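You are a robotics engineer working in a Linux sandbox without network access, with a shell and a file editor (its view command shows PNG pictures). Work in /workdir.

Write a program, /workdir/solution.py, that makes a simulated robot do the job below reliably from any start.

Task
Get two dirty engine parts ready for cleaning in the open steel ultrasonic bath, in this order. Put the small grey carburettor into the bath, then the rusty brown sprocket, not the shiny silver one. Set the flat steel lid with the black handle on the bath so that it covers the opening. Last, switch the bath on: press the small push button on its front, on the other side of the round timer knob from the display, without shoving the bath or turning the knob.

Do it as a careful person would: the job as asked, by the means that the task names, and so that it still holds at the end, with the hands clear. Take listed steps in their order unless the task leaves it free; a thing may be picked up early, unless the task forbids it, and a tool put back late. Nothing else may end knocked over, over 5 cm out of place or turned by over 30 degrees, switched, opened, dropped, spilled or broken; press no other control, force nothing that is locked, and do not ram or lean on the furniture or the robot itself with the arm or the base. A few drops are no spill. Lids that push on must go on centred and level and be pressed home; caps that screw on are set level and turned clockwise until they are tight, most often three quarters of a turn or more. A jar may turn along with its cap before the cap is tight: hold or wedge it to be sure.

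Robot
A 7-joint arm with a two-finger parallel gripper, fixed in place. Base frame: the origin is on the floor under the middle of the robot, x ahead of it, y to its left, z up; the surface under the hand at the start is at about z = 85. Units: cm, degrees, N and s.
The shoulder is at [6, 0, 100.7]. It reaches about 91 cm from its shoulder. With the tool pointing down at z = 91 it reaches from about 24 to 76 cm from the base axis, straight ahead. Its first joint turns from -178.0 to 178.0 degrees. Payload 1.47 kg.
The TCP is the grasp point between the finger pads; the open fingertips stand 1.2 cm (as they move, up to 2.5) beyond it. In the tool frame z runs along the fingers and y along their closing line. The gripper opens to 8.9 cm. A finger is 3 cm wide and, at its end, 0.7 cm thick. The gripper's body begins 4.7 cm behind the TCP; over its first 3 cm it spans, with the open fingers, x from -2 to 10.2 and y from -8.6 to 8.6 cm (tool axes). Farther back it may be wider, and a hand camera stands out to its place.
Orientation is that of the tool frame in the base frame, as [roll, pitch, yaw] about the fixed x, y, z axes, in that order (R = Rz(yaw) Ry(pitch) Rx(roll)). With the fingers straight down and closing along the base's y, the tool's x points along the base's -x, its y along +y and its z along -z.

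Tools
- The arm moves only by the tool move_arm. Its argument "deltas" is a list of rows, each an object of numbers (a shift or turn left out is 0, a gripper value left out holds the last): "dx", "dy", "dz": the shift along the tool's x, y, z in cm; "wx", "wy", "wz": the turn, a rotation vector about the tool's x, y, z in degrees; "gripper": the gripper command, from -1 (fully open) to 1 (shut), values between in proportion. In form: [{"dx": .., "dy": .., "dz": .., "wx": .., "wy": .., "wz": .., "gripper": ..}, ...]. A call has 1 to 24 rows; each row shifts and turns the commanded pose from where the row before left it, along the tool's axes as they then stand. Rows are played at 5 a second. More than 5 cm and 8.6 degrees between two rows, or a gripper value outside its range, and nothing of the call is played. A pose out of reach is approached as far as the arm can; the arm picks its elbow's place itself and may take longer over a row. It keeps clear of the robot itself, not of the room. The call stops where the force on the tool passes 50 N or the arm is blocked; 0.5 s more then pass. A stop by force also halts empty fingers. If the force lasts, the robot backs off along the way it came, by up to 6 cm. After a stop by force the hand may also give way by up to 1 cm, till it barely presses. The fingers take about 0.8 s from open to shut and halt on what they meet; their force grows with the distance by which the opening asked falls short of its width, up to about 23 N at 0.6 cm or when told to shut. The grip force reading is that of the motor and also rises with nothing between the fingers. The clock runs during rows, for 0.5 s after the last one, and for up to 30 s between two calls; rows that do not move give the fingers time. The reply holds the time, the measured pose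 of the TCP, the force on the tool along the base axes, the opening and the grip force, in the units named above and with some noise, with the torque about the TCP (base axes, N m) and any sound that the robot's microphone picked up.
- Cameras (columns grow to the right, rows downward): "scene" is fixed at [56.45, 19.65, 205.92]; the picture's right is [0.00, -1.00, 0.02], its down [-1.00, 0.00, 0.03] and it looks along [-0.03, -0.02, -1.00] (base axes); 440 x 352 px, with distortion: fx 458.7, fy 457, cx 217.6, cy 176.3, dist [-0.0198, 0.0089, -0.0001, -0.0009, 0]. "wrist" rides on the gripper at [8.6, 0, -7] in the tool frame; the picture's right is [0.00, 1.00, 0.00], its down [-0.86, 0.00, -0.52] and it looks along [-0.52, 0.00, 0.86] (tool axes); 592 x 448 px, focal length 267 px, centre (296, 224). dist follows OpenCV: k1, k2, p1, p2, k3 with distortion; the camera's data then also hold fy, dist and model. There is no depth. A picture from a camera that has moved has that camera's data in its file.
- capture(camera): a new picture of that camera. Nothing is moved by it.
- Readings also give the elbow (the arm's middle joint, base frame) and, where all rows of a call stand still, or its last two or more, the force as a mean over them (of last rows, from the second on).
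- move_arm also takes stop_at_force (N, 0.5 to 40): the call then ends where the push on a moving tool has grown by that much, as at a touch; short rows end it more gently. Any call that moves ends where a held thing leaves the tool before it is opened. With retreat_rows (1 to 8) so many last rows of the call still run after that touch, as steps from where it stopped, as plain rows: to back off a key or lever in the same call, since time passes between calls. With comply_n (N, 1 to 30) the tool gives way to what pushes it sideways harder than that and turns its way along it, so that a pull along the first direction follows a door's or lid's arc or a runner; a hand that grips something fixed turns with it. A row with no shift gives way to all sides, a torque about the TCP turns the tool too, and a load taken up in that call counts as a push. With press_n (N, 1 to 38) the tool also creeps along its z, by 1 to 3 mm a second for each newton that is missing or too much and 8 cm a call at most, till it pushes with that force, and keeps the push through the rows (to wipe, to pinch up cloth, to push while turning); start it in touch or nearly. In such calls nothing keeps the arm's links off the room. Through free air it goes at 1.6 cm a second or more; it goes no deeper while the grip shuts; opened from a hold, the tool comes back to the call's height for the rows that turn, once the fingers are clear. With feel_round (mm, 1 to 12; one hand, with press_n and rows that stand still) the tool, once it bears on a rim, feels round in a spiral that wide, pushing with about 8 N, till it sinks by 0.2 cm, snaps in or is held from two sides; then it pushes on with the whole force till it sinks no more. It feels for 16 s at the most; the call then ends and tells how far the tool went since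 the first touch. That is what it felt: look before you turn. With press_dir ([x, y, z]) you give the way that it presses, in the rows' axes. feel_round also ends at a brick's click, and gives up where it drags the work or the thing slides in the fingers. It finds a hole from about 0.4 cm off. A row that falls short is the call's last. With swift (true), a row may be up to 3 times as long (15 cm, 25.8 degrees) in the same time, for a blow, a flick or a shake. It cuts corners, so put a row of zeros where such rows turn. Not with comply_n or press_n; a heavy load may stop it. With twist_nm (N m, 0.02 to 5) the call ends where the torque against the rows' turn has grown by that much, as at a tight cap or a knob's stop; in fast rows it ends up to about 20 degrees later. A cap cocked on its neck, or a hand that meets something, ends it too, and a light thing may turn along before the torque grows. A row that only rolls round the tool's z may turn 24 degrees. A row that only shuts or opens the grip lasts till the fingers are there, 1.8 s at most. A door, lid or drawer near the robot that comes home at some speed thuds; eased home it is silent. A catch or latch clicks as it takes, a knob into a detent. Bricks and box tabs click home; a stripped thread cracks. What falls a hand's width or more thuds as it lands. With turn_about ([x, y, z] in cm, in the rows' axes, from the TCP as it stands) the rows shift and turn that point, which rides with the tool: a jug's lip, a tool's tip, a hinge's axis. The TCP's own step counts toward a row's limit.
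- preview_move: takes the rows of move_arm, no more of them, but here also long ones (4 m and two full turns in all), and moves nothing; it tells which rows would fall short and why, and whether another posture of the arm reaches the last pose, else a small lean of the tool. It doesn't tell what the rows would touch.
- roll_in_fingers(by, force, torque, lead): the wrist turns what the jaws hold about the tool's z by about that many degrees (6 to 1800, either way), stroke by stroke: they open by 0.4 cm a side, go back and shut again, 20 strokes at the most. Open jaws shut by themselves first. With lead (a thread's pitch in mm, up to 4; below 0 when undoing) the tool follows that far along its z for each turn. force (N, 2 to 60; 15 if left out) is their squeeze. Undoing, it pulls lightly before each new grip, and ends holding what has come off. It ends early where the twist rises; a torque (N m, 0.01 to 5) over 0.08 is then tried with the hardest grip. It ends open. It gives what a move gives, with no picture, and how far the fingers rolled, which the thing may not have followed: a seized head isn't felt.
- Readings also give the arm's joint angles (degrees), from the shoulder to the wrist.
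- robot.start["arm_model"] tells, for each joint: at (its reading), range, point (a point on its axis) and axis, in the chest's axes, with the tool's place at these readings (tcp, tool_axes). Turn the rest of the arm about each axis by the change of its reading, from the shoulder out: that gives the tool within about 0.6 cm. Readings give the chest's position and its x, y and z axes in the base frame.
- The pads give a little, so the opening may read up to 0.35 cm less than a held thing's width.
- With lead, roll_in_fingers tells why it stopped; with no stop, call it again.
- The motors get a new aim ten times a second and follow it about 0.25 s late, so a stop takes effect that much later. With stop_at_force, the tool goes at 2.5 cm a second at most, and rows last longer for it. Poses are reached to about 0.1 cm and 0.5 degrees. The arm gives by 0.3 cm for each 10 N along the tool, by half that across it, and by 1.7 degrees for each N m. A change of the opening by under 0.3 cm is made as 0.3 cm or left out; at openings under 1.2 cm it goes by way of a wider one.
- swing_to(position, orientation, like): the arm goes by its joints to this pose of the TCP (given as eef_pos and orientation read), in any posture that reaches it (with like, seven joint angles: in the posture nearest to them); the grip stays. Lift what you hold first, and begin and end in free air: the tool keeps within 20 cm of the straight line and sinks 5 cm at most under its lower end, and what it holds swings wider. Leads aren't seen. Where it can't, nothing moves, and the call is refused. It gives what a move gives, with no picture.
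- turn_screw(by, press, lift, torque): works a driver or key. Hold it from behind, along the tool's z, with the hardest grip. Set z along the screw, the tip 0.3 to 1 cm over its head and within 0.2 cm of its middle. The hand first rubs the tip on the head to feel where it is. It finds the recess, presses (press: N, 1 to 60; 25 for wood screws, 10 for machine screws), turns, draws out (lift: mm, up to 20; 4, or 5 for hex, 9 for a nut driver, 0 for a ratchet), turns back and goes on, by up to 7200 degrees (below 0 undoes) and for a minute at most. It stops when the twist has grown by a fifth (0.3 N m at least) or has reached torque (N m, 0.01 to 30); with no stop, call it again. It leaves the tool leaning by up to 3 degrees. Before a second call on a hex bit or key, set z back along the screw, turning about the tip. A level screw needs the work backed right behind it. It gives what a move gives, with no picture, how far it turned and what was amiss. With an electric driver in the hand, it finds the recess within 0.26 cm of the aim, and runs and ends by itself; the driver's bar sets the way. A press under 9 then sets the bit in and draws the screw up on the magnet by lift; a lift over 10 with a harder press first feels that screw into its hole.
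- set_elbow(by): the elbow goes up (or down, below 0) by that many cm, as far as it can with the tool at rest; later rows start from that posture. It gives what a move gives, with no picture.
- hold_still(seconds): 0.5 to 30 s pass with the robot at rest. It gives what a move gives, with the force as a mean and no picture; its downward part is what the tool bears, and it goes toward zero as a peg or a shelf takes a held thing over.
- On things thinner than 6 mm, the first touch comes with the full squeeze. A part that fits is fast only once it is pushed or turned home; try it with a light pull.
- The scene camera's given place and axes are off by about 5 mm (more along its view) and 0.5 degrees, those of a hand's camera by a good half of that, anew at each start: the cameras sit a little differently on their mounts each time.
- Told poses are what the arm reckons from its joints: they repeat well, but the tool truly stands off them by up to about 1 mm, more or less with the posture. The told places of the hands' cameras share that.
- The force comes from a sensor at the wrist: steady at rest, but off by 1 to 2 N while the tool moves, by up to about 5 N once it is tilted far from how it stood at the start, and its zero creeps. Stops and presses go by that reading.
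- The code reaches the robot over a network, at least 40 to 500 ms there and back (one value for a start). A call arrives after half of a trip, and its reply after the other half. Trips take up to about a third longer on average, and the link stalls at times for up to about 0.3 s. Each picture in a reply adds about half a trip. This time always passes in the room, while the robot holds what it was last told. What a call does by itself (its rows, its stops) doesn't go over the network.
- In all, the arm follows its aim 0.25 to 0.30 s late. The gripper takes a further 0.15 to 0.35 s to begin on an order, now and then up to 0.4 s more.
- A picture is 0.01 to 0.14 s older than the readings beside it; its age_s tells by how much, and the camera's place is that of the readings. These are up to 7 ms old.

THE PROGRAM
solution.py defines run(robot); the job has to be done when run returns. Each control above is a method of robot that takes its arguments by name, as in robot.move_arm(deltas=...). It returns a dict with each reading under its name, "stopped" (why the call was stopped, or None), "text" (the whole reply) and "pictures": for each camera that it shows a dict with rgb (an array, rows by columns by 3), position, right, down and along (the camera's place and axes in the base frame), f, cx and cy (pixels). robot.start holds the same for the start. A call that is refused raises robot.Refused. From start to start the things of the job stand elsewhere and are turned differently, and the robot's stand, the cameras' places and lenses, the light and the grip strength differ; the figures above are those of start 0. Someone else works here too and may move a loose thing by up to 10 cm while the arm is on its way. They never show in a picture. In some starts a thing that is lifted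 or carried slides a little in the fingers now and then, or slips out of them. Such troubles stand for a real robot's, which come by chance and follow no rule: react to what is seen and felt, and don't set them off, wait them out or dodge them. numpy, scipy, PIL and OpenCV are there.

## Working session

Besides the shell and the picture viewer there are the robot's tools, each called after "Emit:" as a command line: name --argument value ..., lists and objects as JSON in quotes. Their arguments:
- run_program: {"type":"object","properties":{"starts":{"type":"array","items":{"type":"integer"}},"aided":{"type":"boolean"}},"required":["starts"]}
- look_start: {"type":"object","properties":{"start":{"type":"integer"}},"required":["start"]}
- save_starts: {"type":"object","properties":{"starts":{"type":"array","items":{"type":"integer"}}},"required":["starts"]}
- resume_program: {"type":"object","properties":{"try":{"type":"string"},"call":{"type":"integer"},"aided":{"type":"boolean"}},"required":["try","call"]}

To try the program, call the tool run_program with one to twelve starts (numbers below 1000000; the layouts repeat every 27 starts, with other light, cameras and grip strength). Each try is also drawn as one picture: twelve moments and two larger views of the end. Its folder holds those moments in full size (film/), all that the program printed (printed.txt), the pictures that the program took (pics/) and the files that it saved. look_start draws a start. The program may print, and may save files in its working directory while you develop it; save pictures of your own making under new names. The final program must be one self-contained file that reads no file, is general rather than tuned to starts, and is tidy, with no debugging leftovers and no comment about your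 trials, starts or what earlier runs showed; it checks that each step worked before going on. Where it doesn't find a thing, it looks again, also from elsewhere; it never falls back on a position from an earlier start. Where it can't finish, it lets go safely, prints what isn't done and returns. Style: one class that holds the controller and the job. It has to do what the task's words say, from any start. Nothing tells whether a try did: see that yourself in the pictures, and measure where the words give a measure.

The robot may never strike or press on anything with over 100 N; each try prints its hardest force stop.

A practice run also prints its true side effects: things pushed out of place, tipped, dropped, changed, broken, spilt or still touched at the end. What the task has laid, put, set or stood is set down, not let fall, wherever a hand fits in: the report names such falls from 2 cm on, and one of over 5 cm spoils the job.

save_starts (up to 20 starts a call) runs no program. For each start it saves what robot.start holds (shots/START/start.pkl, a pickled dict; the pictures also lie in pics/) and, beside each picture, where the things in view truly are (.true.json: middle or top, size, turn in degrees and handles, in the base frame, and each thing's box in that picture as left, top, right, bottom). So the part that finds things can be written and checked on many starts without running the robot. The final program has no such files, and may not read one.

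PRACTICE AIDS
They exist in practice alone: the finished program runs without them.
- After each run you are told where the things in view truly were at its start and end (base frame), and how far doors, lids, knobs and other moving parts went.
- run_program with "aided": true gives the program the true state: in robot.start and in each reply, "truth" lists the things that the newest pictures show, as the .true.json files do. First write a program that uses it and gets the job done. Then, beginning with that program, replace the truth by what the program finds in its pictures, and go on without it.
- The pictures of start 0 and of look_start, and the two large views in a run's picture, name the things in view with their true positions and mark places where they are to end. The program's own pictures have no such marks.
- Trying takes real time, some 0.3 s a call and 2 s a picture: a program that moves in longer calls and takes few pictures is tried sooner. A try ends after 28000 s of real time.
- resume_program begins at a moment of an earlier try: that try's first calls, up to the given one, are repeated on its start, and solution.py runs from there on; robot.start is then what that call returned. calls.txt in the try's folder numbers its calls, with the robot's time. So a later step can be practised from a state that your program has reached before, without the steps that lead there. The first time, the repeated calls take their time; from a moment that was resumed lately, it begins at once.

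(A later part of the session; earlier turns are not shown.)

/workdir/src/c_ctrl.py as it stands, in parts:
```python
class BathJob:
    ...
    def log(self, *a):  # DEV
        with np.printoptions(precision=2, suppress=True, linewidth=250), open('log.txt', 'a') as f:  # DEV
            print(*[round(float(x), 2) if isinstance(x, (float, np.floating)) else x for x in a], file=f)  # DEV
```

Emit:
run_program --starts '[0,2]'

```text
start 0: the program ran to its end; ended at 240 s after 91 calls; force stops 0; side effects: none; picture: runs/023_start0/film.png
truly, at the start (base frame, cm): carburettor middle [51.6, 28.8, 89.3], turned -98.0 degrees; ultrasonic bath middle [73.3, 17.4, 94.0], turned -93.0 degrees; worn drive sprocket middle [38.9, -12.3, 85.3], turned 167.0 degrees; bath lid middle [49.6, 45.9, 86.6], turned -172.0 degrees; ultrasonic bath power button middle [63.8, 8.5, 87.6], slid to -0.0 (shut 0.0, open 0.2)
truly, at the end (base frame, cm): ultrasonic bath middle [73.3, 17.4, 94.0], turned -93.0 degrees; bath lid middle [73.4, 17.4, 104.6], turned 86.0 degrees; ultrasonic bath timer knob middle [63.5, 14.6, 88.2], turned to 0.0 degrees (shut 0.0, open 270.0)
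truly, parts that move: ultrasonic bath power button slides from 0 (shut) to 2 (open) mm: -0 at the start, -0 to -0 on the way, -0 at the end; ultrasonic bath timer knob turns from 0 (shut) to 270 (open) degrees: 0 at the start, 0 to 0 on the way, 0 at the end
41.2 the carburettor is no longer where it was

start 2: the program ran to its end; ended at 241 s after 85 calls; force stops 0; side effects: none; picture: runs/023_start2/film.png
truly, at the start (base frame, cm): carburettor middle [35.4, -37.8, 89.3], turned 30.0 degrees; ultrasonic bath middle [62.4, -46.8, 94.0], turned -135.0 degrees; worn drive sprocket middle [32.2, -28.1, 85.3], turned -63.0 degrees; bath lid middle [67.7, 2.8, 86.6], turned -117.0 degrees; ultrasonic bath power button middle [49.3, -47.1, 87.6], slid to -0.0 (shut 0.0, open 0.2)
truly, at the end (base frame, cm): ultrasonic bath middle [62.4, -46.8, 94.0], turned -135.0 degrees; bath lid middle [62.5, -47.0, 104.6], turned -135.0 degrees; ultrasonic bath timer knob middle [53.2, -42.4, 88.2], turned to 0.0 degrees (shut 0.0, open 270.0); microfibre cloth middle [27.4, -54.3, 85.3], its own corners [[27.7, -37.9, 85.3], [11.5, -53.4, 85.3], [27.0, -69.8, 85.5], [43.2, -54.4, 85.4]], 100% lying open
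truly, parts that move: ultrasonic bath power button slides from 0 (shut) to 2 (open) mm: -0 at the start, -0 to -0 on the way, -0 at the end; ultrasonic bath timer knob turns from 0 (shut) to 270 (open) degrees: 0 at the start, 0 to 0 on the way, 0 at the end
51.6 the carburettor slipped out of the fingers
```

View /workdir/runs/023_start0/film.png

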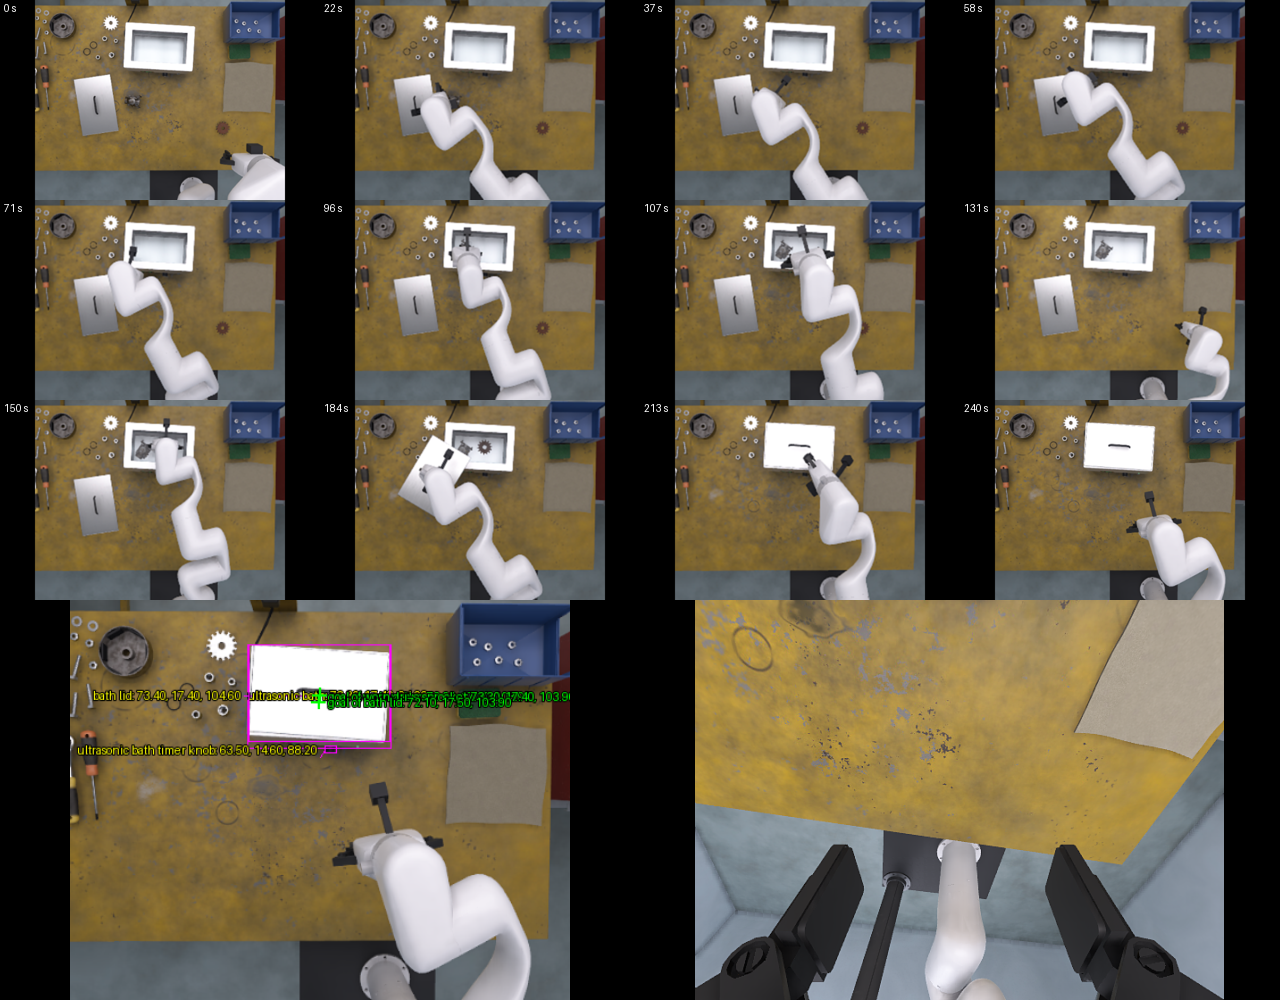

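```bash
cd /workdir && cut -c1-230 runs/023_start0/log.txt
```

```text
spot bath [(0.78, [74.0, 17.5, 85.0]), (0.41, [74.5, 23.0, 85.0]), (0.35, [69.5, 23.0, 85.0]), (0.35, [69.0, 12.5, 85.0])]
spot lid [(0.8, [50.0, 46.0, 85.0]), (0.4, [78.0, 17.5, 103.0]), (0.32, [51.5, 36.5, 85.0]), (0.3, [63.0, 53.0, 85.0])]
spot carburettor [(0.8, [63.5, 68.5, 88.8]), (0.76, [51.5, 29.0, 88.8]), (0.53, [42.0, -38.5, 88.8]), (0.52, [95.5, 27.0, 88.8])]
spot sprocket [(0.91, [39.0, -12.5, 85.0]), (0.41, [55.0, -40.0, 85.0]), (0.39, [76.5, -39.5, 85.0]), (0.32, [59.0, 68.5, 85.0])]
swing [ 40.79  -9.25 126.7  -14.87   0.     0.  ] [-15.6, -9.6, 0.6, 75.7, -0.1, 114.1, -0.2]
play [ 67.98  15.95 117.51  14.44  20.     0.  ] -> [ 68.04  15.97 117.64  14.3   20.    -0.1 ] [-0.2, -0.2, -0.3] 8.89 [ 4. 22. 15. 61. -7. 78.  3.]   12.5
pic 1 look_from_close_in
spot bath [(0.8, [73.5, 18.0, 85.0]), (0.44, [73.5, 25.0, 85.0]), (0.33, [68.0, 13.5, 85.0]), (0.31, [78.0, 12.5, 85.0])]
bath 1.0 [ 0.21 -0.02  0.2 ]
FOUND bath [73.23 17.61 85.  ] -93.21 0.0
tank carburettor []
play [ 48.1   26.83 104.52  32.52  20.     0.  ] -> [ 48.14  26.88 104.59  32.6   20.4    0.  ] [0.0, -0.5, 0.0] 8.89 [ 10. -12.  21. 122.   6.  48.  -5.]   16.8
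pic 2 look_from_close_in
spot carburettor [(0.81, [51.0, 29.0, 88.8]), (0.64, [61.5, 12.5, 88.8]), (0.36, [62.5, 25.5, 88.8]), (0.31, [43.0, 12.5, 88.8])]
part carburettor 0.86 [51.4  28.95 88.85] 0.0
play [ 50.6   30.76 105.77 102.81   0.     0.  ] -> [ 50.61  30.76 105.7  102.8    0.1    0.1 ] [0.0, 0.0, 0.1] 8.89 [ 15.  14.  22.  86.  -5.  81. -65.]   22.4
pic 3 look_from_measure_part
part carburettor 0.85 [51.3  28.86 88.85] 0.0
play [ 52.43  27.91 105.77 -37.19   0.     0.  ] -> [ 52.41  27.86 105.67 -37.1   -0.     0.  ] [-0.1, 0.0, -0.1] 8.89 [23. 13.  9. 87. -2. 81. 69.]   30.1
pic 4 look_from_measure_part
part carburettor 0.85 [51.38 28.94 88.85] 0.0
FOUND carburettor [51.38 28.94 88.85] -97.44 0.0
grasp carburettor Grasp(merit=np.float64(5.930118256576784), pose=array([51.34, 28.55, 92.1 , 86.8 , 12.  ,  0.  ]), width=np.float64(2.827071189880371), opening=np.float64(4.7270711898803714)) 14.93
opening 4.73 4.71 0.2 [-0.3, -0.2, -0.4] [ 52.41  27.85 105.67 -37.    -0.     0.  ]
play [51.3  27.72 97.51 86.8  12.    0.  ] -> [51.3  27.7  97.46 86.5  12.1   0.1 ] [-0.3, -0.4, -0.3] 4.71 [ 13.   7.  15. 110.  10.  58. -63.]   41.2
pic 5 confirm_take
confirm carburettor 0.0
SETBACK the carburettor is no longer where it was
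play [ 68.04  15.97 117.64  14.3   20.    -0.1 ] -> [ 68.02  16.07 117.67  14.5   19.9   -0.3 ] [0.1, 0.2, -0.4] 4.71 [13. 22.  3. 61. -2. 78.  1.]   44.7
opening 8.9 8.85 0.1 [0.2, 0.3, -0.1] [ 68.01  16.06 117.71  14.5   20.    -0.3 ]
pic 6 look_from_check_bath
tank carburettor []
play [ 47.98  26.77 104.52  32.53  20.     0.  ] -> [ 48.    26.73 104.56  32.4   19.9    0.  ] [0.0, -0.4, -0.2] 8.85 [ 21. -11.  11. 122.   3.  49.  -2.]   49.0
pic 7 look_from_close_in
spot carburettor [(0.63, [61.5, 11.5, 88.8]), (0.52, [59.0, 28.5, 88.8]), (0.32, [42.5, 12.0, 88.8]), (0.15, [36.0, 30.0, 88.8])]
play [ 55.45  26.59 104.52  28.28  20.     0.  ] -> [ 55.54  26.57 104.51  28.6   20.    -0.2 ] [-0.2, -0.3, -0.2] 8.85 [ 18.   1.  10. 110.  -0.  49.  -0.]   51.1
pic 8 look_from_close_in
spot carburettor [(0.57, [59.0, 29.0, 88.8]), (0.49, [62.5, 11.0, 88.8]), (0.21, [70.5, 38.0, 88.8]), (0.19, [43.0, 13.0, 88.8])]
part carburettor 0.82 [59.63 29.92 88.85] 0.0
play [ 57.87  30.4  105.77 128.69   0.     0.  ] -> [ 57.8   30.43 105.82 128.5    0.3   -0.1 ] [-0.4, 0.1, 0.4] 8.85 [ 18.  28.  18.  66.  -8.  87. -94.]   57.6
pic 9 look_from_measure_part
part carburettor 0.84 [59.67 29.85 88.85] 0.0
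play [ 60.77  28.65 105.77 -11.31   0.     0.  ] -> [ 60.78  28.6  105.79 -11.2    0.2   -0.1 ] [-0.1, 0.0, -0.6] 8.85 [28. 32. -1. 58.  0. 90. 38.]   65.4
pic 10 look_from_measure_part
part carburettor 0.78 [59.63 29.85 88.85] 0.0
FOUND carburettor [59.63 29.85 88.85] -98.88 0.0
grasp carburettor Grasp(merit=np.float64(-3.7902680371631896), pose=array([ 59.39,  30.32,  93.59, 296.86,  26.  ,   0.  ]), width=np.float64(2.785961627960205), opening=np.float64(4.685961627960205)) 3.63
opening 4.69 4.67 0.1 [-0.3, 0.0, -0.4] [ 60.76  28.61 105.79 -11.1    0.2   -0.1 ]
play [ 58.6   31.89  98.69 -63.14  26.     0.  ] -> [ 58.64  31.87  98.75 -63.3   25.9    0.3 ] [-0.1, 0.1, 0.0] 4.67 [ 49.  34. -13.  70. -19.  82. 105.]   74.1
pic 11 confirm_take
confirm carburettor 0.8
play [ 59.39  30.32  93.59 -63.14  26.     0.  ] -> [ 59.34  30.33  93.53 -63.    25.7   -0.4 ] [-0.4, 0.4, 0.0] 4.67 [ 48.  34. -13.  78. -19.  74. 106.]   77.6
pic 12 confirm_take
confirm carburettor 0.74
opening 1.39 2.58 23.4 [-0.1, 0.6, 0.7] [ 59.34  30.35  93.55 -63.    25.7   -0.3 ]
play [ 58.96  31.13  99.85 -63.    25.7   -0.3 ] -> [ 58.95  31.15  99.81 -62.9   26.1   -0.5 ] [-0.1, 0.7, -2.8] 2.58 [ 48.  34. -13.  68. -18.  84. 103.]   81.4
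berth [ 71.94  23.53 100.34  -3.14  25.5    8.  ] [-5.87 -1.62 15.34] (array([-9.91, -5.01,  6.5 ]), array([-2.44,  3.34, 15.44])) [0.5  0.84 1.45 1.56 1.56 1.56 1.74 2.38] [9.39 9.06 7.86 7.45 6.84 6.2  5.53 4.83]
play [ 72.44  22.53 110.34  -3.14  25.5    5.5 ] -> [ 72.33  22.46 110.38  -3.5   25.6    5.9 ] [0.1, -0.1, -2.9] 2.58 [22. 26. -2. 69. -4. 59. 23.]   87.9
play [ 72.44  22.53 104.34  -3.14  25.5    5.5 ] -> [ 72.42  22.59 104.41  -3.2   25.6    5.3 ] [0.0, 0.1, -2.3] 2.58 [22. 26. -3. 79. -5. 49. 24.]   91.1
play [ 72.09  23.38 101.79  -3.14  25.5    7.25] -> [ 72.07  23.32 101.77  -3.2   25.4    7.4 ] [-0.1, -0.1, -2.3] 2.58 [21. 26. -1. 84. -3. 44. 23.]   95.5
play [71.94 23.53 99.04 -3.14 25.5   8.  ] -> [72.05 23.56 99.82 -2.8  25.3   7.8 ] [0.2, 0.4, 0.1] 2.58 [21. 26. -1. 86. -3. 41. 23.] stopped in row 17: the force on the tool changed by as much   99.5
down [ 0.11  0.03 -0.02  0.34 -0.2  -0.2 ]
opening 3.58 3.57 0.6 [-0.3, 0.6, -0.4] [72.04 23.57 99.8  -2.8  25.3   7.8 ]
play [ 72.04  23.07 108.8   -2.8   25.3    7.8 ] -> [ 71.99  23.09 108.74  -2.8   25.2    7.8 ] [0.0, -0.4, -0.5] 3.53 [20. 25. -1. 74. -2. 55. 22.]   103.3
play [ 68.04  15.97 117.64  14.3   20.    -0.1 ] -> [ 67.9   16.   117.72  14.1   20.5    0.  ] [0.0, 0.1, -1.1] 3.53 [14. 20.  1. 63. -0. 76.  1.]   105.4
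opening 8.9 8.89 0.0 [0.2, 0.1, -0.4] [ 67.92  15.91 117.72  14.1   20.5    0.  ]
pic 13 look_from_check_bath
tank carburettor [(0.43, [73.0, 24.0, 94.8])]
IN TANK carburettor 0.89 [72.78 24.55 94.85] [-6.9  -0.84  9.85] 0.0
play [ 67.21  16.04 117.51  14.69  20.     0.  ] -> [ 67.23  16.03 117.5   14.6   20.     0.1 ] [-0.1, 0.1, -0.1] 8.89 [14. 19.  1. 65. -0. 76.  0.]   110.5
pic 14 look_from_close_in
spot bath [(0.78, [73.5, 17.5, 85.0]), (0.43, [73.5, 25.0, 85.0]), (0.33, [78.5, 22.0, 85.0]), (0.32, [68.5, 12.5, 85.0])]
bath 1.0 [-0.01  0.05  0.01]
FOUND bath [73.21 17.59 85.  ] -93.17 0.0
tank sprocket []
play [ 35.23 -11.07 104.52 -20.73  20.     0.  ] -> [ 35.21 -11.17 104.72 -20.5   20.    -0.1 ] [0.3, 0.3, -0.2] 8.89 [ -8. -52.  -9. 150. -10.  61.   9.]   116.0
pic 15 look_from_close_in
spot sprocket [(0.96, [39.0, -12.0, 85.0]), (0.26, [47.0, -38.5, 85.0])]
part sprocket 0.93 [ 38.78 -12.23  85.  ] 0.0
FOUND sprocket [ 38.78 -12.23  85.  ] 0.0 0.0
grasp sprocket Grasp(merit=np.float64(2.0999999999999996), pose=array([ 39.57, -12.52,  87.51, -20.44,   0.  ,   0.  ]), width=6.1, opening=7.8) 11.1
opening 7.8 7.79 0.1 [0.3, 0.4, -0.3] [ 35.25 -11.16 104.76 -20.5   19.9   -0.1 ]
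play [ 39.57 -12.52  93.01 -20.44   0.     0.  ] -> [ 39.58 -12.53  92.95 -20.5   -0.1   -0.3 ] [-0.3, 0.1, -0.2] 7.79 [ -5. -20. -14. 142.  -6.  57.   5.]   119.7
pic 16 confirm_take
confirm sprocket 0.88
play [ 39.57 -12.52  87.51 -20.44   0.     0.  ] -> [ 39.58 -12.54  87.5  -20.5    0.2    0.3 ] [0.0, 0.0, -0.3] 7.79 [ -5. -14. -16. 148.  -5.  46.   4.]   123.0
pic 17 confirm_take
confirm sprocket 0.89
play [ 39.57 -12.52  85.51 -20.44   0.     0.  ] -> [ 39.57 -12.53  86.62 -20.5   -0.    -0.3 ] [-0.6, -0.6, 1.4] 7.79 [ -5. -13. -16. 148.  -5.  44.   4.] stopped in row 10: the force on the tool changed by as much   125.7
play [ 39.57 -12.53  87.07 -20.5    0.    -0.3 ] -> [ 39.56 -12.54  87.11 -20.5   -0.    -0.3 ] [-0.4, 0.5, -0.3] 7.79 [ -5. -14. -15. 148.  -6.  45.   4.]   127.5
opening 4.7 6.04 22.7 [-0.7, 1.0, 0.2] [ 39.55 -12.52  87.12 -20.5   -0.    -0.3 ]
play [ 39.55 -12.51  93.62 -20.5    0.    -0.3 ] -> [ 39.58 -12.58  93.55 -20.5   -0.    -0.3 ] [-0.3, -0.2, -1.1] 6.04 [ -5. -20. -14. 142.  -6.  58.   5.]   131.1
berth [74.88 15.22 94.38 -3.17 12.    0.  ] [2.28 1.8  9.38] (array([-0.78, -1.54,  6.5 ]), array([5.31, 4.41, 7.76])) [0.25 0.63 0.87 1.44 2.03 2.06 2.56 2.99 3.15 3.41 4.24] [4.29 4.01 2.79 2.57 2.51 1.97 1.84 1.67 2.32 1.65 2.2
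play [ 73.38  14.72 108.88  -3.17  18.    -5.  ] -> [ 73.3   14.7  108.99  -3.1   18.2   -4.8 ] [0.3, 0.1, -1.0] 6.04 [ 16.  34.   0.  55. -11.  75.  21.]   137.2
play [74.88 14.72 98.38 -3.17 12.   -5.  ] -> [75.01 14.71 98.42 -3.3  11.8  -5.1 ] [0.1, 0.0, -0.3] 6.04 [ 14.  43.   1.  55. -10.  72.  21.]   142.2
play [75.01 15.22 95.76 -3.17 12.   -0.63] -> [74.93 15.25 95.77 -3.3  12.1  -0.5 ] [-0.2, 1.1, -0.5] 6.04 [12. 41.  3. 64. -6. 64. 20.]   146.7
play [74.88 15.22 93.08 -3.17 12.    0.  ] -> [74.98 15.18 94.17 -2.9  12.1  -0.3 ] [0.7, 0.6, 0.9] 6.04 [12. 41.  3. 66. -6. 62. 19.] stopped in row 13: the force on the tool changed by as much   149.9
down [ 0.1  -0.04  0.29  0.27  0.1  -0.3 ]
opening 7.04 6.99 0.0 [-0.2, -0.4, 1.3] [74.88 15.17 94.22 -2.9  12.   -0.3 ]
play [ 74.38  15.17 109.22  -2.9   18.    -0.3 ] -> [ 74.35  15.15 109.15  -2.9   18.    -0.2 ] [0.3, 0.3, -0.3] 6.99 [13. 36.  2. 51. -7. 75. 18.]   154.4
play [ 67.23  16.03 117.5   14.6   20.     0.1 ] -> [ 67.21  16.01 117.51  14.4   20.1    0.2 ] [-0.2, -0.1, -0.5] 6.99 [10. 19.  7. 65. -3. 76.  2.]   156.2
opening 8.9 8.89 0.1 [-0.2, -0.1, -0.6] [ 67.22  16.   117.52  14.4   20.1    0.2 ]
pic 18 look_from_check_bath
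tank sprocket [(0.49, [74.5, 15.0, 91.0])]
IN TANK sprocket 0.84 [74.72 15.   91.  ] [2.5 1.7 6. ] 0.0
spot bath [(0.78, [73.0, 17.5, 85.0]), (0.45, [73.5, 25.0, 85.0]), (0.34, [72.5, 7.5, 85.0]), (0.34, [68.0, 12.5, 85.0])]
bath 1.0 [ 0.   -0.06 -0.02]
FOUND bath [73.23 17.6  85.  ] -93.17 0.0
play [ 47.21  43.08 104.52  46.28  20.     0.  ] -> [ 47.15  43.   104.62  46.4   20.1   -0.1 ] [-0.2, -0.4, -0.4] 8.89 [ 26.   8.  21. 102.  -4.  51.   2.]   162.6
pic 19 look_from_close_in
spot lid [(0.78, [49.5, 46.0, 85.0]), (0.32, [51.0, 37.5, 85.0]), (0.26, [48.0, 54.5, 85.0])]
lid [0.99 0.86]
FOUND lid [49.36 45.99 85.  ] 8.27 0.0
grasp lid Grasp(merit=-0.0, pose=array([49.41, 45.64, 89.09,  8.27, -0.  , 14.  ]), width=0.9, opening=3.0) 9.0
opening 3.0 2.96 0.1 [-0.3, -0.2, -0.4] [ 47.19  43.   104.6   46.3   20.    -0.1 ]
play [49.55 44.68 94.47  8.27  0.   14.  ] -> [49.49 44.75 94.44  8.2   0.1  14.3 ] [-0.8, -0.2, 0.1] 2.96 [28. 26. 18. 91.  5. 56. 33.]   173.3
pic 20 confirm_take
confirm lid 0.96
play [49.41 45.64 89.09  8.27 -0.   14.  ] -> [49.4  45.63 89.06  8.2  -0.4  13.9 ] [0.0, -0.1, -0.1] 2.96 [29. 30. 17. 93.  4. 50. 33.]   176.6
pic 21 confirm_take
confirm lid 0.84
opening 0.0 0.8 22.8 [0.1, 0.1, -0.2] [49.41 45.62 89.08  8.3  -0.4  13.9 ]
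play [49.49 45.15 95.52  8.3  -0.4  13.9 ] -> [49.48 45.14 95.6   8.2  -0.4  13.9 ] [-0.9, 0.0, -2.8] 0.8 [28. 26. 18. 88.  4. 59. 34.]   180.3
play [ 61.22  34.31 109.84 -30.51  -0.4   13.9 ] -> [ 61.29  34.35 109.87 -30.5   -0.3   13.8 ] [-0.1, -0.2, -2.5] 0.8 [24. 28.  8. 61.  3. 79. 61.]   183.8
play [ 72.86  17.63 109.58 -93.14  -0.4   13.9 ] -> [ 72.86  17.71 109.61 -92.8   -0.6   14.1 ] [0.1, 0.5, -1.7] 0.8 [ 19.  41.  -8.  42.   1.  84. 107.]   186.9
play [ 72.86  17.67 107.52 -92.98  -0.5   14.  ] -> [ 72.75  17.7  107.61 -92.8   -0.5   14.1 ] [0.1, 0.1, -2.3] 0.8 [ 20.  37.  -8.  51.   1.  78. 107.]   190.3
play [ 72.86  17.63 105.58 -93.14  -0.4   13.9 ] -> [ 72.89  17.69 107.08 -93.3   -0.4   14.  ] [0.1, -0.1, -1.5] 0.8 [ 20.  38.  -8.  51.   1.  78. 108.] stopped in row 6: the force on the tool changed by as much a  192.0
seat True [ 0.03  0.06  0.   -0.16  0.    0.1 ]
opening 2.8 2.81 0.1 [0.3, 0.2, 0.1] [ 72.91  17.7  107.11 -93.3   -0.4   13.6 ]
play [ 71.7   17.22 113.03 -93.3   -0.4   18.6 ] -> [ 71.67  17.22 113.01 -93.4   -0.7   18.6 ] [0.2, -0.3, -0.4] 2.81 [ 21.  32.  -9.  52.  -1.  78. 108.]   195.7
play [ 67.22  16.   117.52  14.4   20.1    0.2 ] -> [ 67.19  16.   117.55  14.4   20.1   -0.3 ] [0.2, -0.1, -0.1] 2.81 [10. 19.  7. 65. -3. 76.  2.]   200.7
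opening 8.9 8.89 0.1 [0.0, -0.1, 0.0] [ 67.19  16.01 117.52  14.5   20.    -0.3 ]
pic 22 look_from_check_bath
spot lid [(0.74, [73.5, 17.5, 103.0]), (0.29, [64.5, 18.0, 103.0]), (0.28, [82.0, 16.5, 103.0])]
lid [0.64 0.76]
LID ON [-0.14  0.19 18.  ] 0.03
play [ 63.94  12.49 116.55 -54.28   7.22  30.55] -> [ 64.06  12.43 116.49 -54.3    7.    30.7 ] [0.5, -0.1, -0.4] 8.89 [ 8.  0.  2. 96.  9. 53. 58.]   212.8
play [ 54.16   9.15  92.93 -93.17   0.    48.  ] -> [ 54.14   9.09  92.96 -93.     0.1   48.3 ] [0.4, -0.4, -0.2] 8.89 [-68. -26.  71. 152. -46. -18. 156.]   216.6
pic 23 look_from_switch_on
button [ 9.66 -9.2   2.6 ]
play [ 54.25   8.98  92.6  -93.17   0.    48.  ] -> [ 54.17   8.99  92.61 -93.1   -0.    48.1 ] [0.7, -0.1, -0.7] 8.89 [-68. -25.  72. 153. -39. -18. 149.]   218.5
pic 24 switch_on_attempt
opening 0.0 0.0 18.2 [0.3, 0.4, -0.1] [ 54.21   8.91  92.61 -93.     0.2   47.8 ]
play [ 60.24   8.65  88.7  -93.17   0.    48.  ] -> [ 60.16   8.68  88.75 -93.5   -0.3   47.8 ] [0.2, 0.1, -0.4] 0.0 [-104.  -29.  106.  142.  -34.  -24.  148.]   224.4
play [ 60.86   8.64  88.75 -93.5   -0.3   47.8 ] -> [ 61.18   8.55  88.86 -93.5   -0.3   47.8 ] [0.4, -0.6, -0.5] 0.0 [-107.  -29.  109.  140.  -35.  -23.  148.]  click 230.4
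play [ 54.25   8.98  92.6  -93.17   0.    48.  ] -> [ 54.2    9.    92.52 -93.     0.2   48.2 ] [0.7, 0.1, -0.5] 0.0 [-68. -24.  73. 154. -34. -18. 144.]   232.8
pic 25 switch_on_attempt
play [ 45.32   7.34 118.7   10.59   0.     0.  ] -> [ 45.33   7.34 118.7   10.5   -0.1    0.2 ] [0.7, 0.0, -0.4] 0.0 [ 85. -24. -54.  91. -19. 103.  18.]   238.6
opening 8.9 8.89 0.1 [0.2, 0.3, -0.3] [ 45.31   7.34 118.72  10.5   -0.1    0.2 ]
```

```bash
cd /workdir && cat > dev/lg.sh <<'E'
# condensed log: dev/lg.sh RUNFOLDER
grep -v -E '^(play|opening|swing|spot)' runs/$1/log.txt | sed 's/np.float64//g; s/array//g' | cut -c1-${2:-170}
E
sh dev/lg.sh 023_start2
```

```text
pic 1 look_from_close_in
bath 1.0 [ 0.14 -0.01  0.26]
FOUND bath [ 62.26 -46.93  85.  ] -135.25 0.0
tank carburettor []
pic 2 look_from_close_in
part carburettor 0.93 [ 35.3  -37.8   88.85] 0.0
pic 3 look_from_measure_part
part carburettor 0.81 [ 35.24 -37.83  88.85] 0.0
pic 4 look_from_measure_part
part carburettor 0.84 [ 35.3  -37.78  88.85] 0.0
FOUND carburettor [ 35.3  -37.78  88.85] 30.0 0.0
grasp carburettor Grasp(merit=(6.348069489135726), pose=([ 35.14, -37.87,  92.1 ,  29.74,  12.  ,   0.  ]), width=(2.7859385013580322), opening=(4.685938501358033)) 15.35
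pic 5 confirm_take
confirm carburettor 0.84
pic 6 confirm_take
confirm carburettor 0.79
SETBACK the carburettor slipped out of the fingers
pic 7 look_from_check_bath
tank carburettor [(0.49, [63.0, -47.0, 94.8])]
IN TANK carburettor 0.91 [ 63.86 -48.07  94.44] [-0.37  1.92  9.44] 128.15
grasp carburettor Grasp(merit=(-1.3104339329439103), pose=([ 62.89, -47.61,  97.71, -57.29,  18.  ,   8.  ]), width=(4.603572845458984), opening=(6.503572845458985)) 2.58
grasp carburettor Grasp(merit=(-1.3104339329439103), pose=([ 62.89, -47.61,  97.71, -57.29,  18.  ,   8.  ]), width=(4.603572845458984), opening=(6.503572845458985)) 2.58
berth [ 65.07 -43.05  98.24 -33.29  16.5    8.  ] [-4.76 -0.79 13.24] (([-8.31, -3.61,  6.5 ]), ([-2.36,  3.61, 13.77])) [0.5  1.03 1.92 2.04 2.18 2.18 2.17 2.17] [2.62 2
down [ 0.02 -0.06 -0.09 -0.11  0.1   0.1 ]
pic 8 look_from_check_bath
tank carburettor [(0.49, [65.0, -42.5, 94.8])]
IN TANK carburettor 0.9 [ 65.88 -43.2   94.57] [-5.19 -0.08  9.57] 134.01
pic 9 look_from_close_in
bath 1.0 [ 0.05 -0.01 -0.  ]
FOUND bath [ 62.22 -46.98  85.  ] -135.3 0.0
tank sprocket []
pic 10 look_from_close_in
part sprocket 0.93 [ 32.   -28.15  85.  ] 0.0
FOUND sprocket [ 32.   -28.15  85.  ] 0.0 0.0
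grasp sprocket Grasp(merit=(2.0999999999999996), pose=([ 32.58, -28.77,  87.51, -47.27,   0.  ,   0.  ]), width=6.1, opening=7.8) 11.1
pic 11 confirm_take
confirm sprocket 0.9
pic 12 confirm_take
confirm sprocket 0.85
berth [ 62.2  -49.47  94.57 -45.3   13.5    8.  ] [1.77 1.75 9.57] (([-1.49, -1.53,  6.5 ]), ([4.53, 4.41, 8.13])) [0.15 0.36 0.58 0.69 1.44 1.79 2.14 2.86 2.69 2.36 3.05
down [ 0.   -0.14  0.25  0.2   0.   -0.2 ]
pic 13 look_from_check_bath
tank sprocket [(0.49, [62.0, -49.5, 91.0])]
IN TANK sprocket 0.84 [ 62.23 -49.35  91.  ] [1.67 1.66 6.  ] 0.0
bath 1.0 [-0.02  0.02 -0.  ]
FOUND bath [ 62.25 -46.96  85.  ] -135.31 0.0
pic 14 look_from_close_in
lid [0.97 0.85]
FOUND lid [67.65  2.6  85.  ] 62.83 0.0
grasp lid Grasp(merit=-0.0, pose=([ 67.2 ,   2.84,  89.04,  62.83,  -0.  , -20.  ]), width=0.9, opening=3.0) 9.0
pic 15 confirm_take
confirm lid 0.92
pic 16 confirm_take
confirm lid 0.77
seat True [ 0.05 -0.06 -0.01  0.15 -0.1   0.1 ]
pic 17 look_from_check_bath
lid [0.6  0.84]
LID ON [-0.14  0.21 18.  ] 0.04
pic 18 look_from_switch_on
button [ 9.28 -9.2   2.6 ]
pic 19 switch_on_attempt
pic 20 switch_on_attempt
```

Emit:
run_program --starts '[1,3,4,5,6,7,8,9,10,11]'

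```text
start 1: the program ran to its end; ended at 248 s after 107 calls; force stops 0; side effects: none; picture: runs/024_start1/film.png
truly, at the start (base frame, cm): carburettor middle [48.4, 17.3, 89.3], turned -165.0 degrees; ultrasonic bath middle [77.2, 11.0, 94.0], turned -90.0 degrees; worn drive sprocket middle [39.7, 2.9, 85.3], turned 13.0 degrees; bath lid middle [49.4, 53.1, 86.6], turned 124.0 degrees
truly, at the end (base frame, cm): carburettor middle [49.6, 14.7, 89.3], turned -162.0 degrees; ultrasonic bath middle [77.2, 11.0, 94.0], turned -90.0 degrees; worn drive sprocket middle [39.7, 2.9, 85.3], turned 13.0 degrees; bath lid middle [49.4, 53.1, 86.6], turned 124.0 degrees; ultrasonic bath timer knob middle [67.6, 7.6, 88.2], turned to 0.0 degrees (shut 0.0, open 270.0)
truly, parts that move: ultrasonic bath timer knob turns from 0 (shut) to 270 (open) degrees: 0 at the start, 0 to 0 on the way, 0 at the end; ultrasonic bath power button slides from 0 (shut) to 2 (open) mm: -0 at the start, -0 to -0 on the way, -0 at the end
43.8 the fingers did not get the carburettor
77.7 the fingers did not get the carburettor
110.5 the fingers did not get the carburettor
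143.8 the fingers did not get the carburettor
176.1 the fingers did not get the carburettor
208.4 the fingers did not get the carburettor
241.1 the fingers did not get the carburettor
Not done, as the fingers did not get the carburettor: put the carburettor into the bath; put the sprocket into the bath; set the lid on the bath; switch the bath on

start 3: the program ran to its end; ended at 216 s after 76 calls; force stops 0; side effects: none; picture: runs/024_start3/film.png
truly, at the start (base frame, cm): carburettor middle [37.8, -20.4, 89.3], turned 112.0 degrees; ultrasonic bath middle [62.4, -46.8, 94.0], turned -135.0 degrees; worn drive sprocket middle [38.6, -41.4, 85.3], turned 119.0 degrees; bath lid middle [61.4, -4.2, 86.6], turned 71.0 degrees
truly, at the end (base frame, cm): ultrasonic bath middle [62.4, -46.8, 94.0], turned -135.0 degrees; bath lid middle [62.4, -46.7, 104.6], turned -134.0 degrees; ultrasonic bath timer knob middle [53.2, -42.4, 88.2], turned to 0.0 degrees (shut 0.0, open 270.0); microfibre cloth middle [27.5, -54.3, 85.3], its own corners [[27.7, -37.9, 85.3], [11.5, -53.4, 85.3], [27.0, -69.8, 85.5], [43.2, -54.4, 85.4]], 100% lying open
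truly, parts that move: ultrasonic bath timer knob turns from 0 (shut) to 270 (open) degrees: 0 at the start, 0 to 0 on the way, 0 at the end; ultrasonic bath power button slides from 0 (shut) to 2 (open) mm: -0 at the start, -0 to -0 on the way, -0 at the end

start 4: the program ran to its end; ended at 662 s after 272 calls; force stops 0; side effects: none; picture: runs/024_start4/film.png
truly, at the start (base frame, cm): carburettor middle [57.5, -3.2, 89.3], turned 32.0 degrees; ultrasonic bath middle [76.4, 3.9, 94.0], turned -85.0 degrees; worn drive sprocket middle [43.1, -2.3, 85.3], turned -1.0 degrees; bath lid middle [47.0, 41.0, 86.6], turned -118.0 degrees
truly, at the end (base frame, cm): ultrasonic bath middle [76.4, 3.9, 94.0], turned -85.0 degrees; bath lid middle [76.5, 3.8, 104.6], turned 95.0 degrees; ultrasonic bath timer knob middle [67.1, -0.3, 88.2], turned to 0.0 degrees (shut 0.0, open 270.0); microfibre cloth middle [57.8, -24.0, 85.3], its own corners [[46.4, -12.2, 85.3], [45.9, -34.6, 85.3], [68.5, -35.3, 85.5], [69.0, -12.9, 85.4]], 100% lying open; sponge middle [73.9, -19.0, 86.6]
truly, parts that move: ultrasonic bath timer knob turns from 0 (shut) to 270 (open) degrees: 0 at the start, 0 to 0 on the way, 0 at the end; ultrasonic bath power button slides from 0 (shut) to 2 (open) mm: -0 at the start, -0 to -0 on the way, -0 at the end
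38.9 the fingers did not get the carburettor
73.4 the fingers did not get the carburettor
117.4 the fingers did not get the carburettor
157.6 the fingers did not get the carburettor
195.3 the fingers did not get the carburettor
233.2 the fingers did not get the carburettor
380.2 the arm fell short of its aim
422.4 the arm fell short of its aim
459.9 the lid slipped out of the fingers
491.1 the arm fell short of its aim
532.6 the arm fell short of its aim
571.9 the lid slipped out of the fingers

start 5: the program ran to its end; ended at 202 s after 75 calls; force stops 0; side effects: none; picture: runs/024_start5/film.png
truly, at the start (base frame, cm): carburettor middle [38.8, -23.4, 89.3], turned -129.0 degrees; ultrasonic bath middle [69.2, -42.5, 94.0], turned -135.0 degrees; worn drive sprocket middle [52.5, -34.9, 85.3], turned -159.0 degrees; bath lid middle [68.0, -6.7, 86.6], turned -106.0 degrees; ultrasonic bath power button middle [56.2, -42.7, 87.6], slid to -0.0 (shut 0.0, open 0.2); microfibre cloth middle [31.0, -50.8, 85.3], its own corners [[31.2, -34.4, 85.3], [15.1, -49.8, 85.3], [30.6, -66.3, 85.5], [46.8, -50.9, 85.4]], 100% lying open
truly, at the end (base frame, cm): ultrasonic bath middle [69.2, -42.5, 94.0], turned -135.0 degrees; bath lid middle [69.4, -42.6, 104.6], turned -135.0 degrees; ultrasonic bath timer knob middle [60.1, -38.0, 88.2], turned to 0.0 degrees (shut 0.0, open 270.0); microfibre cloth middle [31.0, -50.8, 85.3], its own corners [[31.2, -34.4, 85.3], [15.1, -49.8, 85.3], [30.6, -66.3, 85.5], [46.8, -50.9, 85.4]], 100% lying open
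truly, parts that move: ultrasonic bath power button slides from 0 (shut) to 2 (open) mm: -0 at the start, -0 to -0 on the way, -0 at the end; ultrasonic bath timer knob turns from 0 (shut) to 270 (open) degrees: 0 at the start, 0 to 0 on the way, 0 at the end

start 6: the program ran to its end; ended at 233 s after 95 calls; force stops 0; side effects: none; picture: runs/024_start6/film.png
truly, at the start (base frame, cm): carburettor middle [34.5, 38.7, 89.3], turned -42.0 degrees; ultrasonic bath middle [43.2, 65.9, 94.0], turned -45.0 degrees; worn drive sprocket middle [17.5, 44.7, 85.3], turned 75.0 degrees; bath lid middle [4.8, 61.9, 86.6], turned -112.0 degrees
truly, at the end (base frame, cm): ultrasonic bath middle [43.2, 65.9, 94.0], turned -45.0 degrees; bath lid middle [43.3, 66.0, 104.6], turned 134.0 degrees; ultrasonic bath timer knob middle [38.8, 56.7, 88.2], turned to 0.0 degrees (shut 0.0, open 270.0); microfibre cloth middle [50.8, 31.0, 85.3], its own corners [[34.4, 31.2, 85.3], [49.8, 15.1, 85.3], [66.3, 30.6, 85.5], [50.8, 46.8, 85.4]], 100% lying open
truly, parts that move: ultrasonic bath timer knob turns from 0 (shut) to 270 (open) degrees: 0 at the start, 0 to 0 on the way, 0 at the end; ultrasonic bath power button slides from 0 (shut) to 2 (open) mm: -0 at the start, -0 to -0 on the way, -0 at the end
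33.5 the fingers did not get the carburettor

start 7: the program ran to its end; ended at 188 s after 70 calls; force stops 0; side effects: old sprocket was dropped, not set down; worn drive sprocket was let fall 15 cm into its place; picture: runs/024_start7/film.png
truly, at the start (base frame, cm): carburettor middle [53.6, -1.9, 89.3], turned 14.0 degrees; ultrasonic bath middle [77.2, 6.0, 94.0], turned -90.0 degrees; worn drive sprocket middle [47.1, 9.5, 85.3], turned -63.0 degrees; bath lid middle [51.2, 34.6, 86.6], turned -60.0 degrees
truly, at the end (base frame, cm): ultrasonic bath middle [77.2, 6.0, 94.0], turned -90.0 degrees; bath lid middle [77.2, 6.0, 104.6], turned 90.0 degrees; ultrasonic bath timer knob middle [67.6, 2.6, 88.2], turned to 0.0 degrees (shut 0.0, open 270.0); microfibre cloth middle [57.8, -24.0, 85.3], its own corners [[46.4, -12.2, 85.3], [45.9, -34.6, 85.3], [68.5, -35.3, 85.5], [69.0, -12.9, 85.4]], 100% lying open
truly, parts that move: ultrasonic bath timer knob turns from 0 (shut) to 270 (open) degrees: 0 at the start, 0 to 0 on the way, 0 at the end; ultrasonic bath power button slides from 0 (shut) to 2 (open) mm: -0 at the start, -0 to -0 on the way, -0 at the end
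97.0 the sprocket slipped out of the fingers
The sprocket is in the bath, but it fell in and could not be taken up again.

start 8: the program ran to its end; ended at 365 s after 172 calls; force stops 0; side effects: none; picture: runs/024_start8/film.png
truly, at the start (base frame, cm): carburettor middle [38.4, 7.7, 89.3], turned -113.0 degrees; ultrasonic bath middle [75.1, 9.6, 94.0], turned -84.0 degrees; worn drive sprocket middle [52.9, 4.1, 85.3], turned 170.0 degrees; bath lid middle [46.7, 30.4, 86.6], turned 110.0 degrees
truly, at the end (base frame, cm): ultrasonic bath middle [75.1, 9.6, 94.0], turned -84.0 degrees; bath lid middle [75.3, 9.7, 104.6], turned -84.0 degrees; ultrasonic bath timer knob middle [65.8, 5.3, 88.2], turned to 0.0 degrees (shut 0.0, open 270.0); microfibre cloth middle [57.8, -19.0, 85.3], its own corners [[46.4, -7.2, 85.3], [45.9, -29.6, 85.3], [68.5, -30.3, 85.5], [69.0, -7.9, 85.4]], 100% lying open; sponge middle [73.9, -14.0, 86.6]; nut middle [83.5, -14.0, 85.8], turned -90.0 degrees
truly, parts that move: ultrasonic bath timer knob turns from 0 (shut) to 270 (open) degrees: 0 at the start, 0 to 0 on the way, 0 at the end; ultrasonic bath power button slides from 0 (shut) to 2 (open) mm: -0 at the start, -0 to -0 on the way, -0 at the end
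34.2 the fingers met something on their way to the carburettor
60.1 the fingers did not get the carburettor
86.4 the fingers did not get the carburettor
111.4 the fingers did not get the carburettor
130.4 the carburettor is no longer where it was
156.1 the fingers did not get the carburettor
339.6 the lamp has not come on
362.8 the arm fell short of its aim
363.9 the arm fell short of its aim
364.9 the arm fell short of its aim

start 9: the program ran to its end; ended at 227 s after 104 calls; force stops 0; side effects: none; picture: runs/024_start9/film.png
truly, at the start (base frame, cm): carburettor middle [39.9, 20.2, 89.3], turned -125.0 degrees; ultrasonic bath middle [77.2, 11.0, 94.0], turned -90.0 degrees; worn drive sprocket middle [52.2, 4.0, 85.3], turned 128.0 degrees; bath lid middle [45.3, 48.2, 86.6], turned 40.0 degrees
truly, at the end (base frame, cm): carburettor middle [48.2, 21.9, 89.3], turned -118.0 degrees; ultrasonic bath middle [77.2, 11.0, 94.0], turned -90.0 degrees; worn drive sprocket middle [52.2, 4.0, 85.3], turned 128.0 degrees; bath lid middle [45.3, 48.2, 86.6], turned 40.0 degrees; ultrasonic bath timer knob middle [67.6, 7.6, 88.2], turned to 0.0 degrees (shut 0.0, open 270.0)
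truly, parts that move: ultrasonic bath timer knob turns from 0 (shut) to 270 (open) degrees: 0 at the start, 0 to 0 on the way, 0 at the end; ultrasonic bath power button slides from 0 (shut) to 2 (open) mm: -0 at the start, -0 to -0 on the way, -0 at the end
42.4 the fingers did not get the carburettor
70.7 the carburettor is no longer where it was
101.2 the fingers did not get the carburettor
130.1 the fingers did not get the carburettor
159.5 the fingers did not get the carburettor
188.9 the fingers did not get the carburettor
220.1 the fingers did not get the carburettor
Not done, as the fingers did not get the carburettor: put the carburettor into the bath; put the sprocket into the bath; set the lid on the bath; switch the bath on

start 10: the program ran to its end; ended at 458 s after 280 calls; force stops 0; side effects: none; picture: runs/024_start10/film.png
truly, at the start (base frame, cm): carburettor middle [45.8, 16.8, 89.3], turned 32.0 degrees; ultrasonic bath middle [74.8, 11.6, 94.0], turned -87.0 degrees; worn drive sprocket middle [49.2, 2.2, 85.3], turned -10.0 degrees; bath lid middle [55.6, 43.5, 86.6], turned -102.0 degrees
truly, at the end (base frame, cm): carburettor middle [57.5, 21.8, 87.2], turned 31.0 degrees; ultrasonic bath middle [74.8, 11.6, 94.0], turned -87.0 degrees; worn drive sprocket middle [49.2, 2.2, 85.3], turned -10.0 degrees; bath lid middle [55.6, 43.5, 86.6], turned -102.0 degrees
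truly, parts that move: ultrasonic bath timer knob turns from 0 (shut) to 270 (open) degrees: 0 at the start, 0 to 0 on the way, 0 at the end; ultrasonic bath power button slides from 0 (shut) to 2 (open) mm: -0 at the start, -0 to -0 on the way, -0 at the end
37.4 the fingers did not get the carburettor
62.2 the fingers did not get the carburettor
87.6 the fingers did not get the carburettor
118.2 the carburettor slipped out of the fingers
232.4 the arm fell short of its aim
354.4 the arm fell short of its aim
455.7 the arm fell short of its aim
Not done, as the arm fell short of its aim: put the carburettor into the bath; put the sprocket into the bath; set the lid on the bath; switch the bath on

start 11: the program ran to its end; ended at 225 s after 79 calls; force stops 0; side effects: none; picture: runs/024_start11/film.png
truly, at the start (base frame, cm): carburettor middle [62.8, 4.6, 89.3], turned 108.0 degrees; ultrasonic bath middle [82.2, 11.0, 94.0], turned -90.0 degrees; worn drive sprocket middle [47.7, 19.6, 85.3], turned 93.0 degrees; bath lid middle [60.9, 48.5, 86.6], turned 102.0 degrees
truly, at the end (base frame, cm): ultrasonic bath middle [82.2, 11.0, 94.0], turned -90.0 degrees; bath lid middle [82.2, 10.9, 104.6], turned 89.0 degrees; ultrasonic bath timer knob middle [72.6, 7.6, 88.2], turned to 0.0 degrees (shut 0.0, open 270.0); microfibre cloth middle [62.8, -19.0, 85.3], its own corners [[51.4, -7.2, 85.3], [50.9, -29.6, 85.3], [73.5, -30.3, 85.5], [74.0, -7.9, 85.4]], 100% lying open
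truly, parts that move: ultrasonic bath timer knob turns from 0 (shut) to 270 (open) degrees: 0 at the start, 0 to 0 on the way, 0 at the end; ultrasonic bath power button slides from 0 (shut) to 2 (open) mm: -0 at the start, -0 to -0 on the way, -0 at the end
```

```bash
cd /workdir && for s in 1 4 6 8 9 10; do echo == $s; grep -B9 "did not get the carb" runs/024_start$s/log.txt | grep -E "^(opening|grasp|SETB|FOUND)" | sed 's/np.float64//g; s/array//g' | cut -c1-170 | head -8; done
```

```text
== 1
opening 4.69 4.71 0.0 [0.1, 0.0, 0.2] [ 48.4   19.34 105.8   92.5   -0.     0.2 ]
opening 1.39 3.63 25.6 [-0.3, 1.0, 0.5] [47.97 17.1  92.09 14.4  11.7   0.  ]
opening 4.69 4.68 0.0 [-0.1, 0.2, -0.1] [47.97 17.07 92.07 14.4  11.7   0.  ]
SETBACK the fingers did not get the carburettor
opening 4.69 4.68 0.1 [-0.3, -0.1, 0.0] [ 48.44  18.89 105.75  91.9   -0.1   -0.1 ]
opening 1.39 3.63 26.3 [-0.2, 1.2, 0.7] [48.06 16.65 92.18 14.5  11.9   0.  ]
opening 4.69 4.68 0.0 [0.0, 0.1, 0.1] [48.05 16.61 92.15 14.5  11.9   0.1 ]
SETBACK the fingers did not get the carburettor
== 4
opening 4.7 4.71 0.0 [0.0, -0.1, -0.1] [ 57.78  -1.81 105.82  66.    -0.    -0.1 ]
opening 1.4 3.61 27.8 [0.5, -0.1, 1.7] [57.42 -3.41 92.17 34.9  12.1  -0.3 ]
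opening 4.7 4.71 0.1 [0.1, 0.6, -0.7] [57.37 -3.37 92.07 34.9  12.1  -0.3 ]
SETBACK the fingers did not get the carburettor
opening 1.39 3.63 27.2 [1.2, -1.4, 1.8] [  57.68   -2.78   92.21 -145.     12.3    -0.1 ]
opening 4.69 4.67 0.1 [0.1, -0.7, 0.2] [  57.67   -2.79   92.09 -144.9    12.4    -0.1 ]
SETBACK the fingers did not get the carburettor
opening 4.69 4.65 0.1 [0.0, 0.0, -0.2] [ 57.06  -4.72 105.75 -73.4    0.2   -0.2 ]
== 6
opening 4.7 4.72 0.0 [-0.2, 0.1, 0.1] [ 32.96  40.55 105.79 124.2   -0.1    0.4 ]
opening 1.4 3.64 27.7 [0.0, -0.6, 0.4] [ 34.82  38.27  92.36 134.6   17.1    0.3 ]
opening 4.7 4.68 0.1 [0.2, 0.2, -0.3] [ 34.81  38.27  92.36 134.6   17.1    0.3 ]
SETBACK the fingers did not get the carburettor
== 8
opening 4.69 4.68 0.1 [0.1, -0.3, 0.3] [ 38.72   9.28 105.8   82.9    0.4    0.1 ]
opening 1.39 3.64 27.7 [-0.5, 0.2, 0.8] [38.22  7.2  92.08 65.8  12.2  -0.3 ]
opening 4.69 4.72 0.1 [0.2, -0.5, 0.0] [38.22  7.2  92.08 65.8  12.2  -0.3 ]
SETBACK the fingers did not get the carburettor
opening 4.69 4.72 0.0 [-0.2, -0.2, 0.2] [ 39.16   9.31 105.83  83.     0.1    0.3 ]
opening 1.39 3.64 28.4 [-0.9, 0.1, 1.1] [38.74  7.28 92.17 65.8  12.    0.  ]
opening 4.69 4.68 0.1 [0.0, -0.4, 0.3] [38.82  7.24 92.1  65.8  12.    0.  ]
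SETBACK the fingers did not get the carburettor
== 9
opening 4.7 4.68 0.1 [0.4, -0.2, -0.1] [ 39.2   21.28 105.89  99.9    0.2    0.1 ]
opening 1.4 3.67 23.6 [-0.7, -0.2, 0.3] [39.63 19.83 92.01 60.1  12.    0.  ]
opening 4.7 4.72 0.0 [0.2, -0.4, -0.1] [39.63 19.83 92.01 60.1  12.    0.  ]
SETBACK the fingers did not get the carburettor
opening 4.69 4.64 0.0 [0.1, -0.4, 0.1] [ 46.2   24.67 105.74  99.6    0.3    0.2 ]
opening 1.39 3.64 24.0 [-0.3, -0.2, 0.7] [45.93 22.37 92.17 60.   11.9   0.2 ]
opening 4.69 4.72 0.0 [0.1, -0.2, 0.0] [45.93 22.37 92.17 60.   11.9   0.2 ]
SETBACK the fingers did not get the carburettor
== 10
opening 4.7 4.68 0.0 [0.1, 0.0, 0.1] [ 44.41  18.28 105.71  93.2   -0.    -0.1 ]
opening 1.4 3.56 27.3 [0.0, -0.9, 2.8] [45.6  16.6  92.18 32.8  12.1  -0.3 ]
opening 4.7 4.68 0.2 [0.4, -0.2, 0.1] [45.65 16.59 92.05 32.7  11.8  -0.1 ]
SETBACK the fingers did not get the carburettor
opening 4.69 4.73 0.1 [-0.2, 0.0, 0.2] [ 44.38  18.89 105.73  93.7   -0.     0.1 ]
opening 1.39 3.61 27.7 [1.4, -0.9, 1.5] [45.48 17.01 92.07 32.6  12.    0.  ]
opening 4.69 4.65 0.0 [0.1, 0.1, 0.3] [45.41 17.03 92.02 32.6  12.    0.  ]
SETBACK the fingers did not get the carburettor
```

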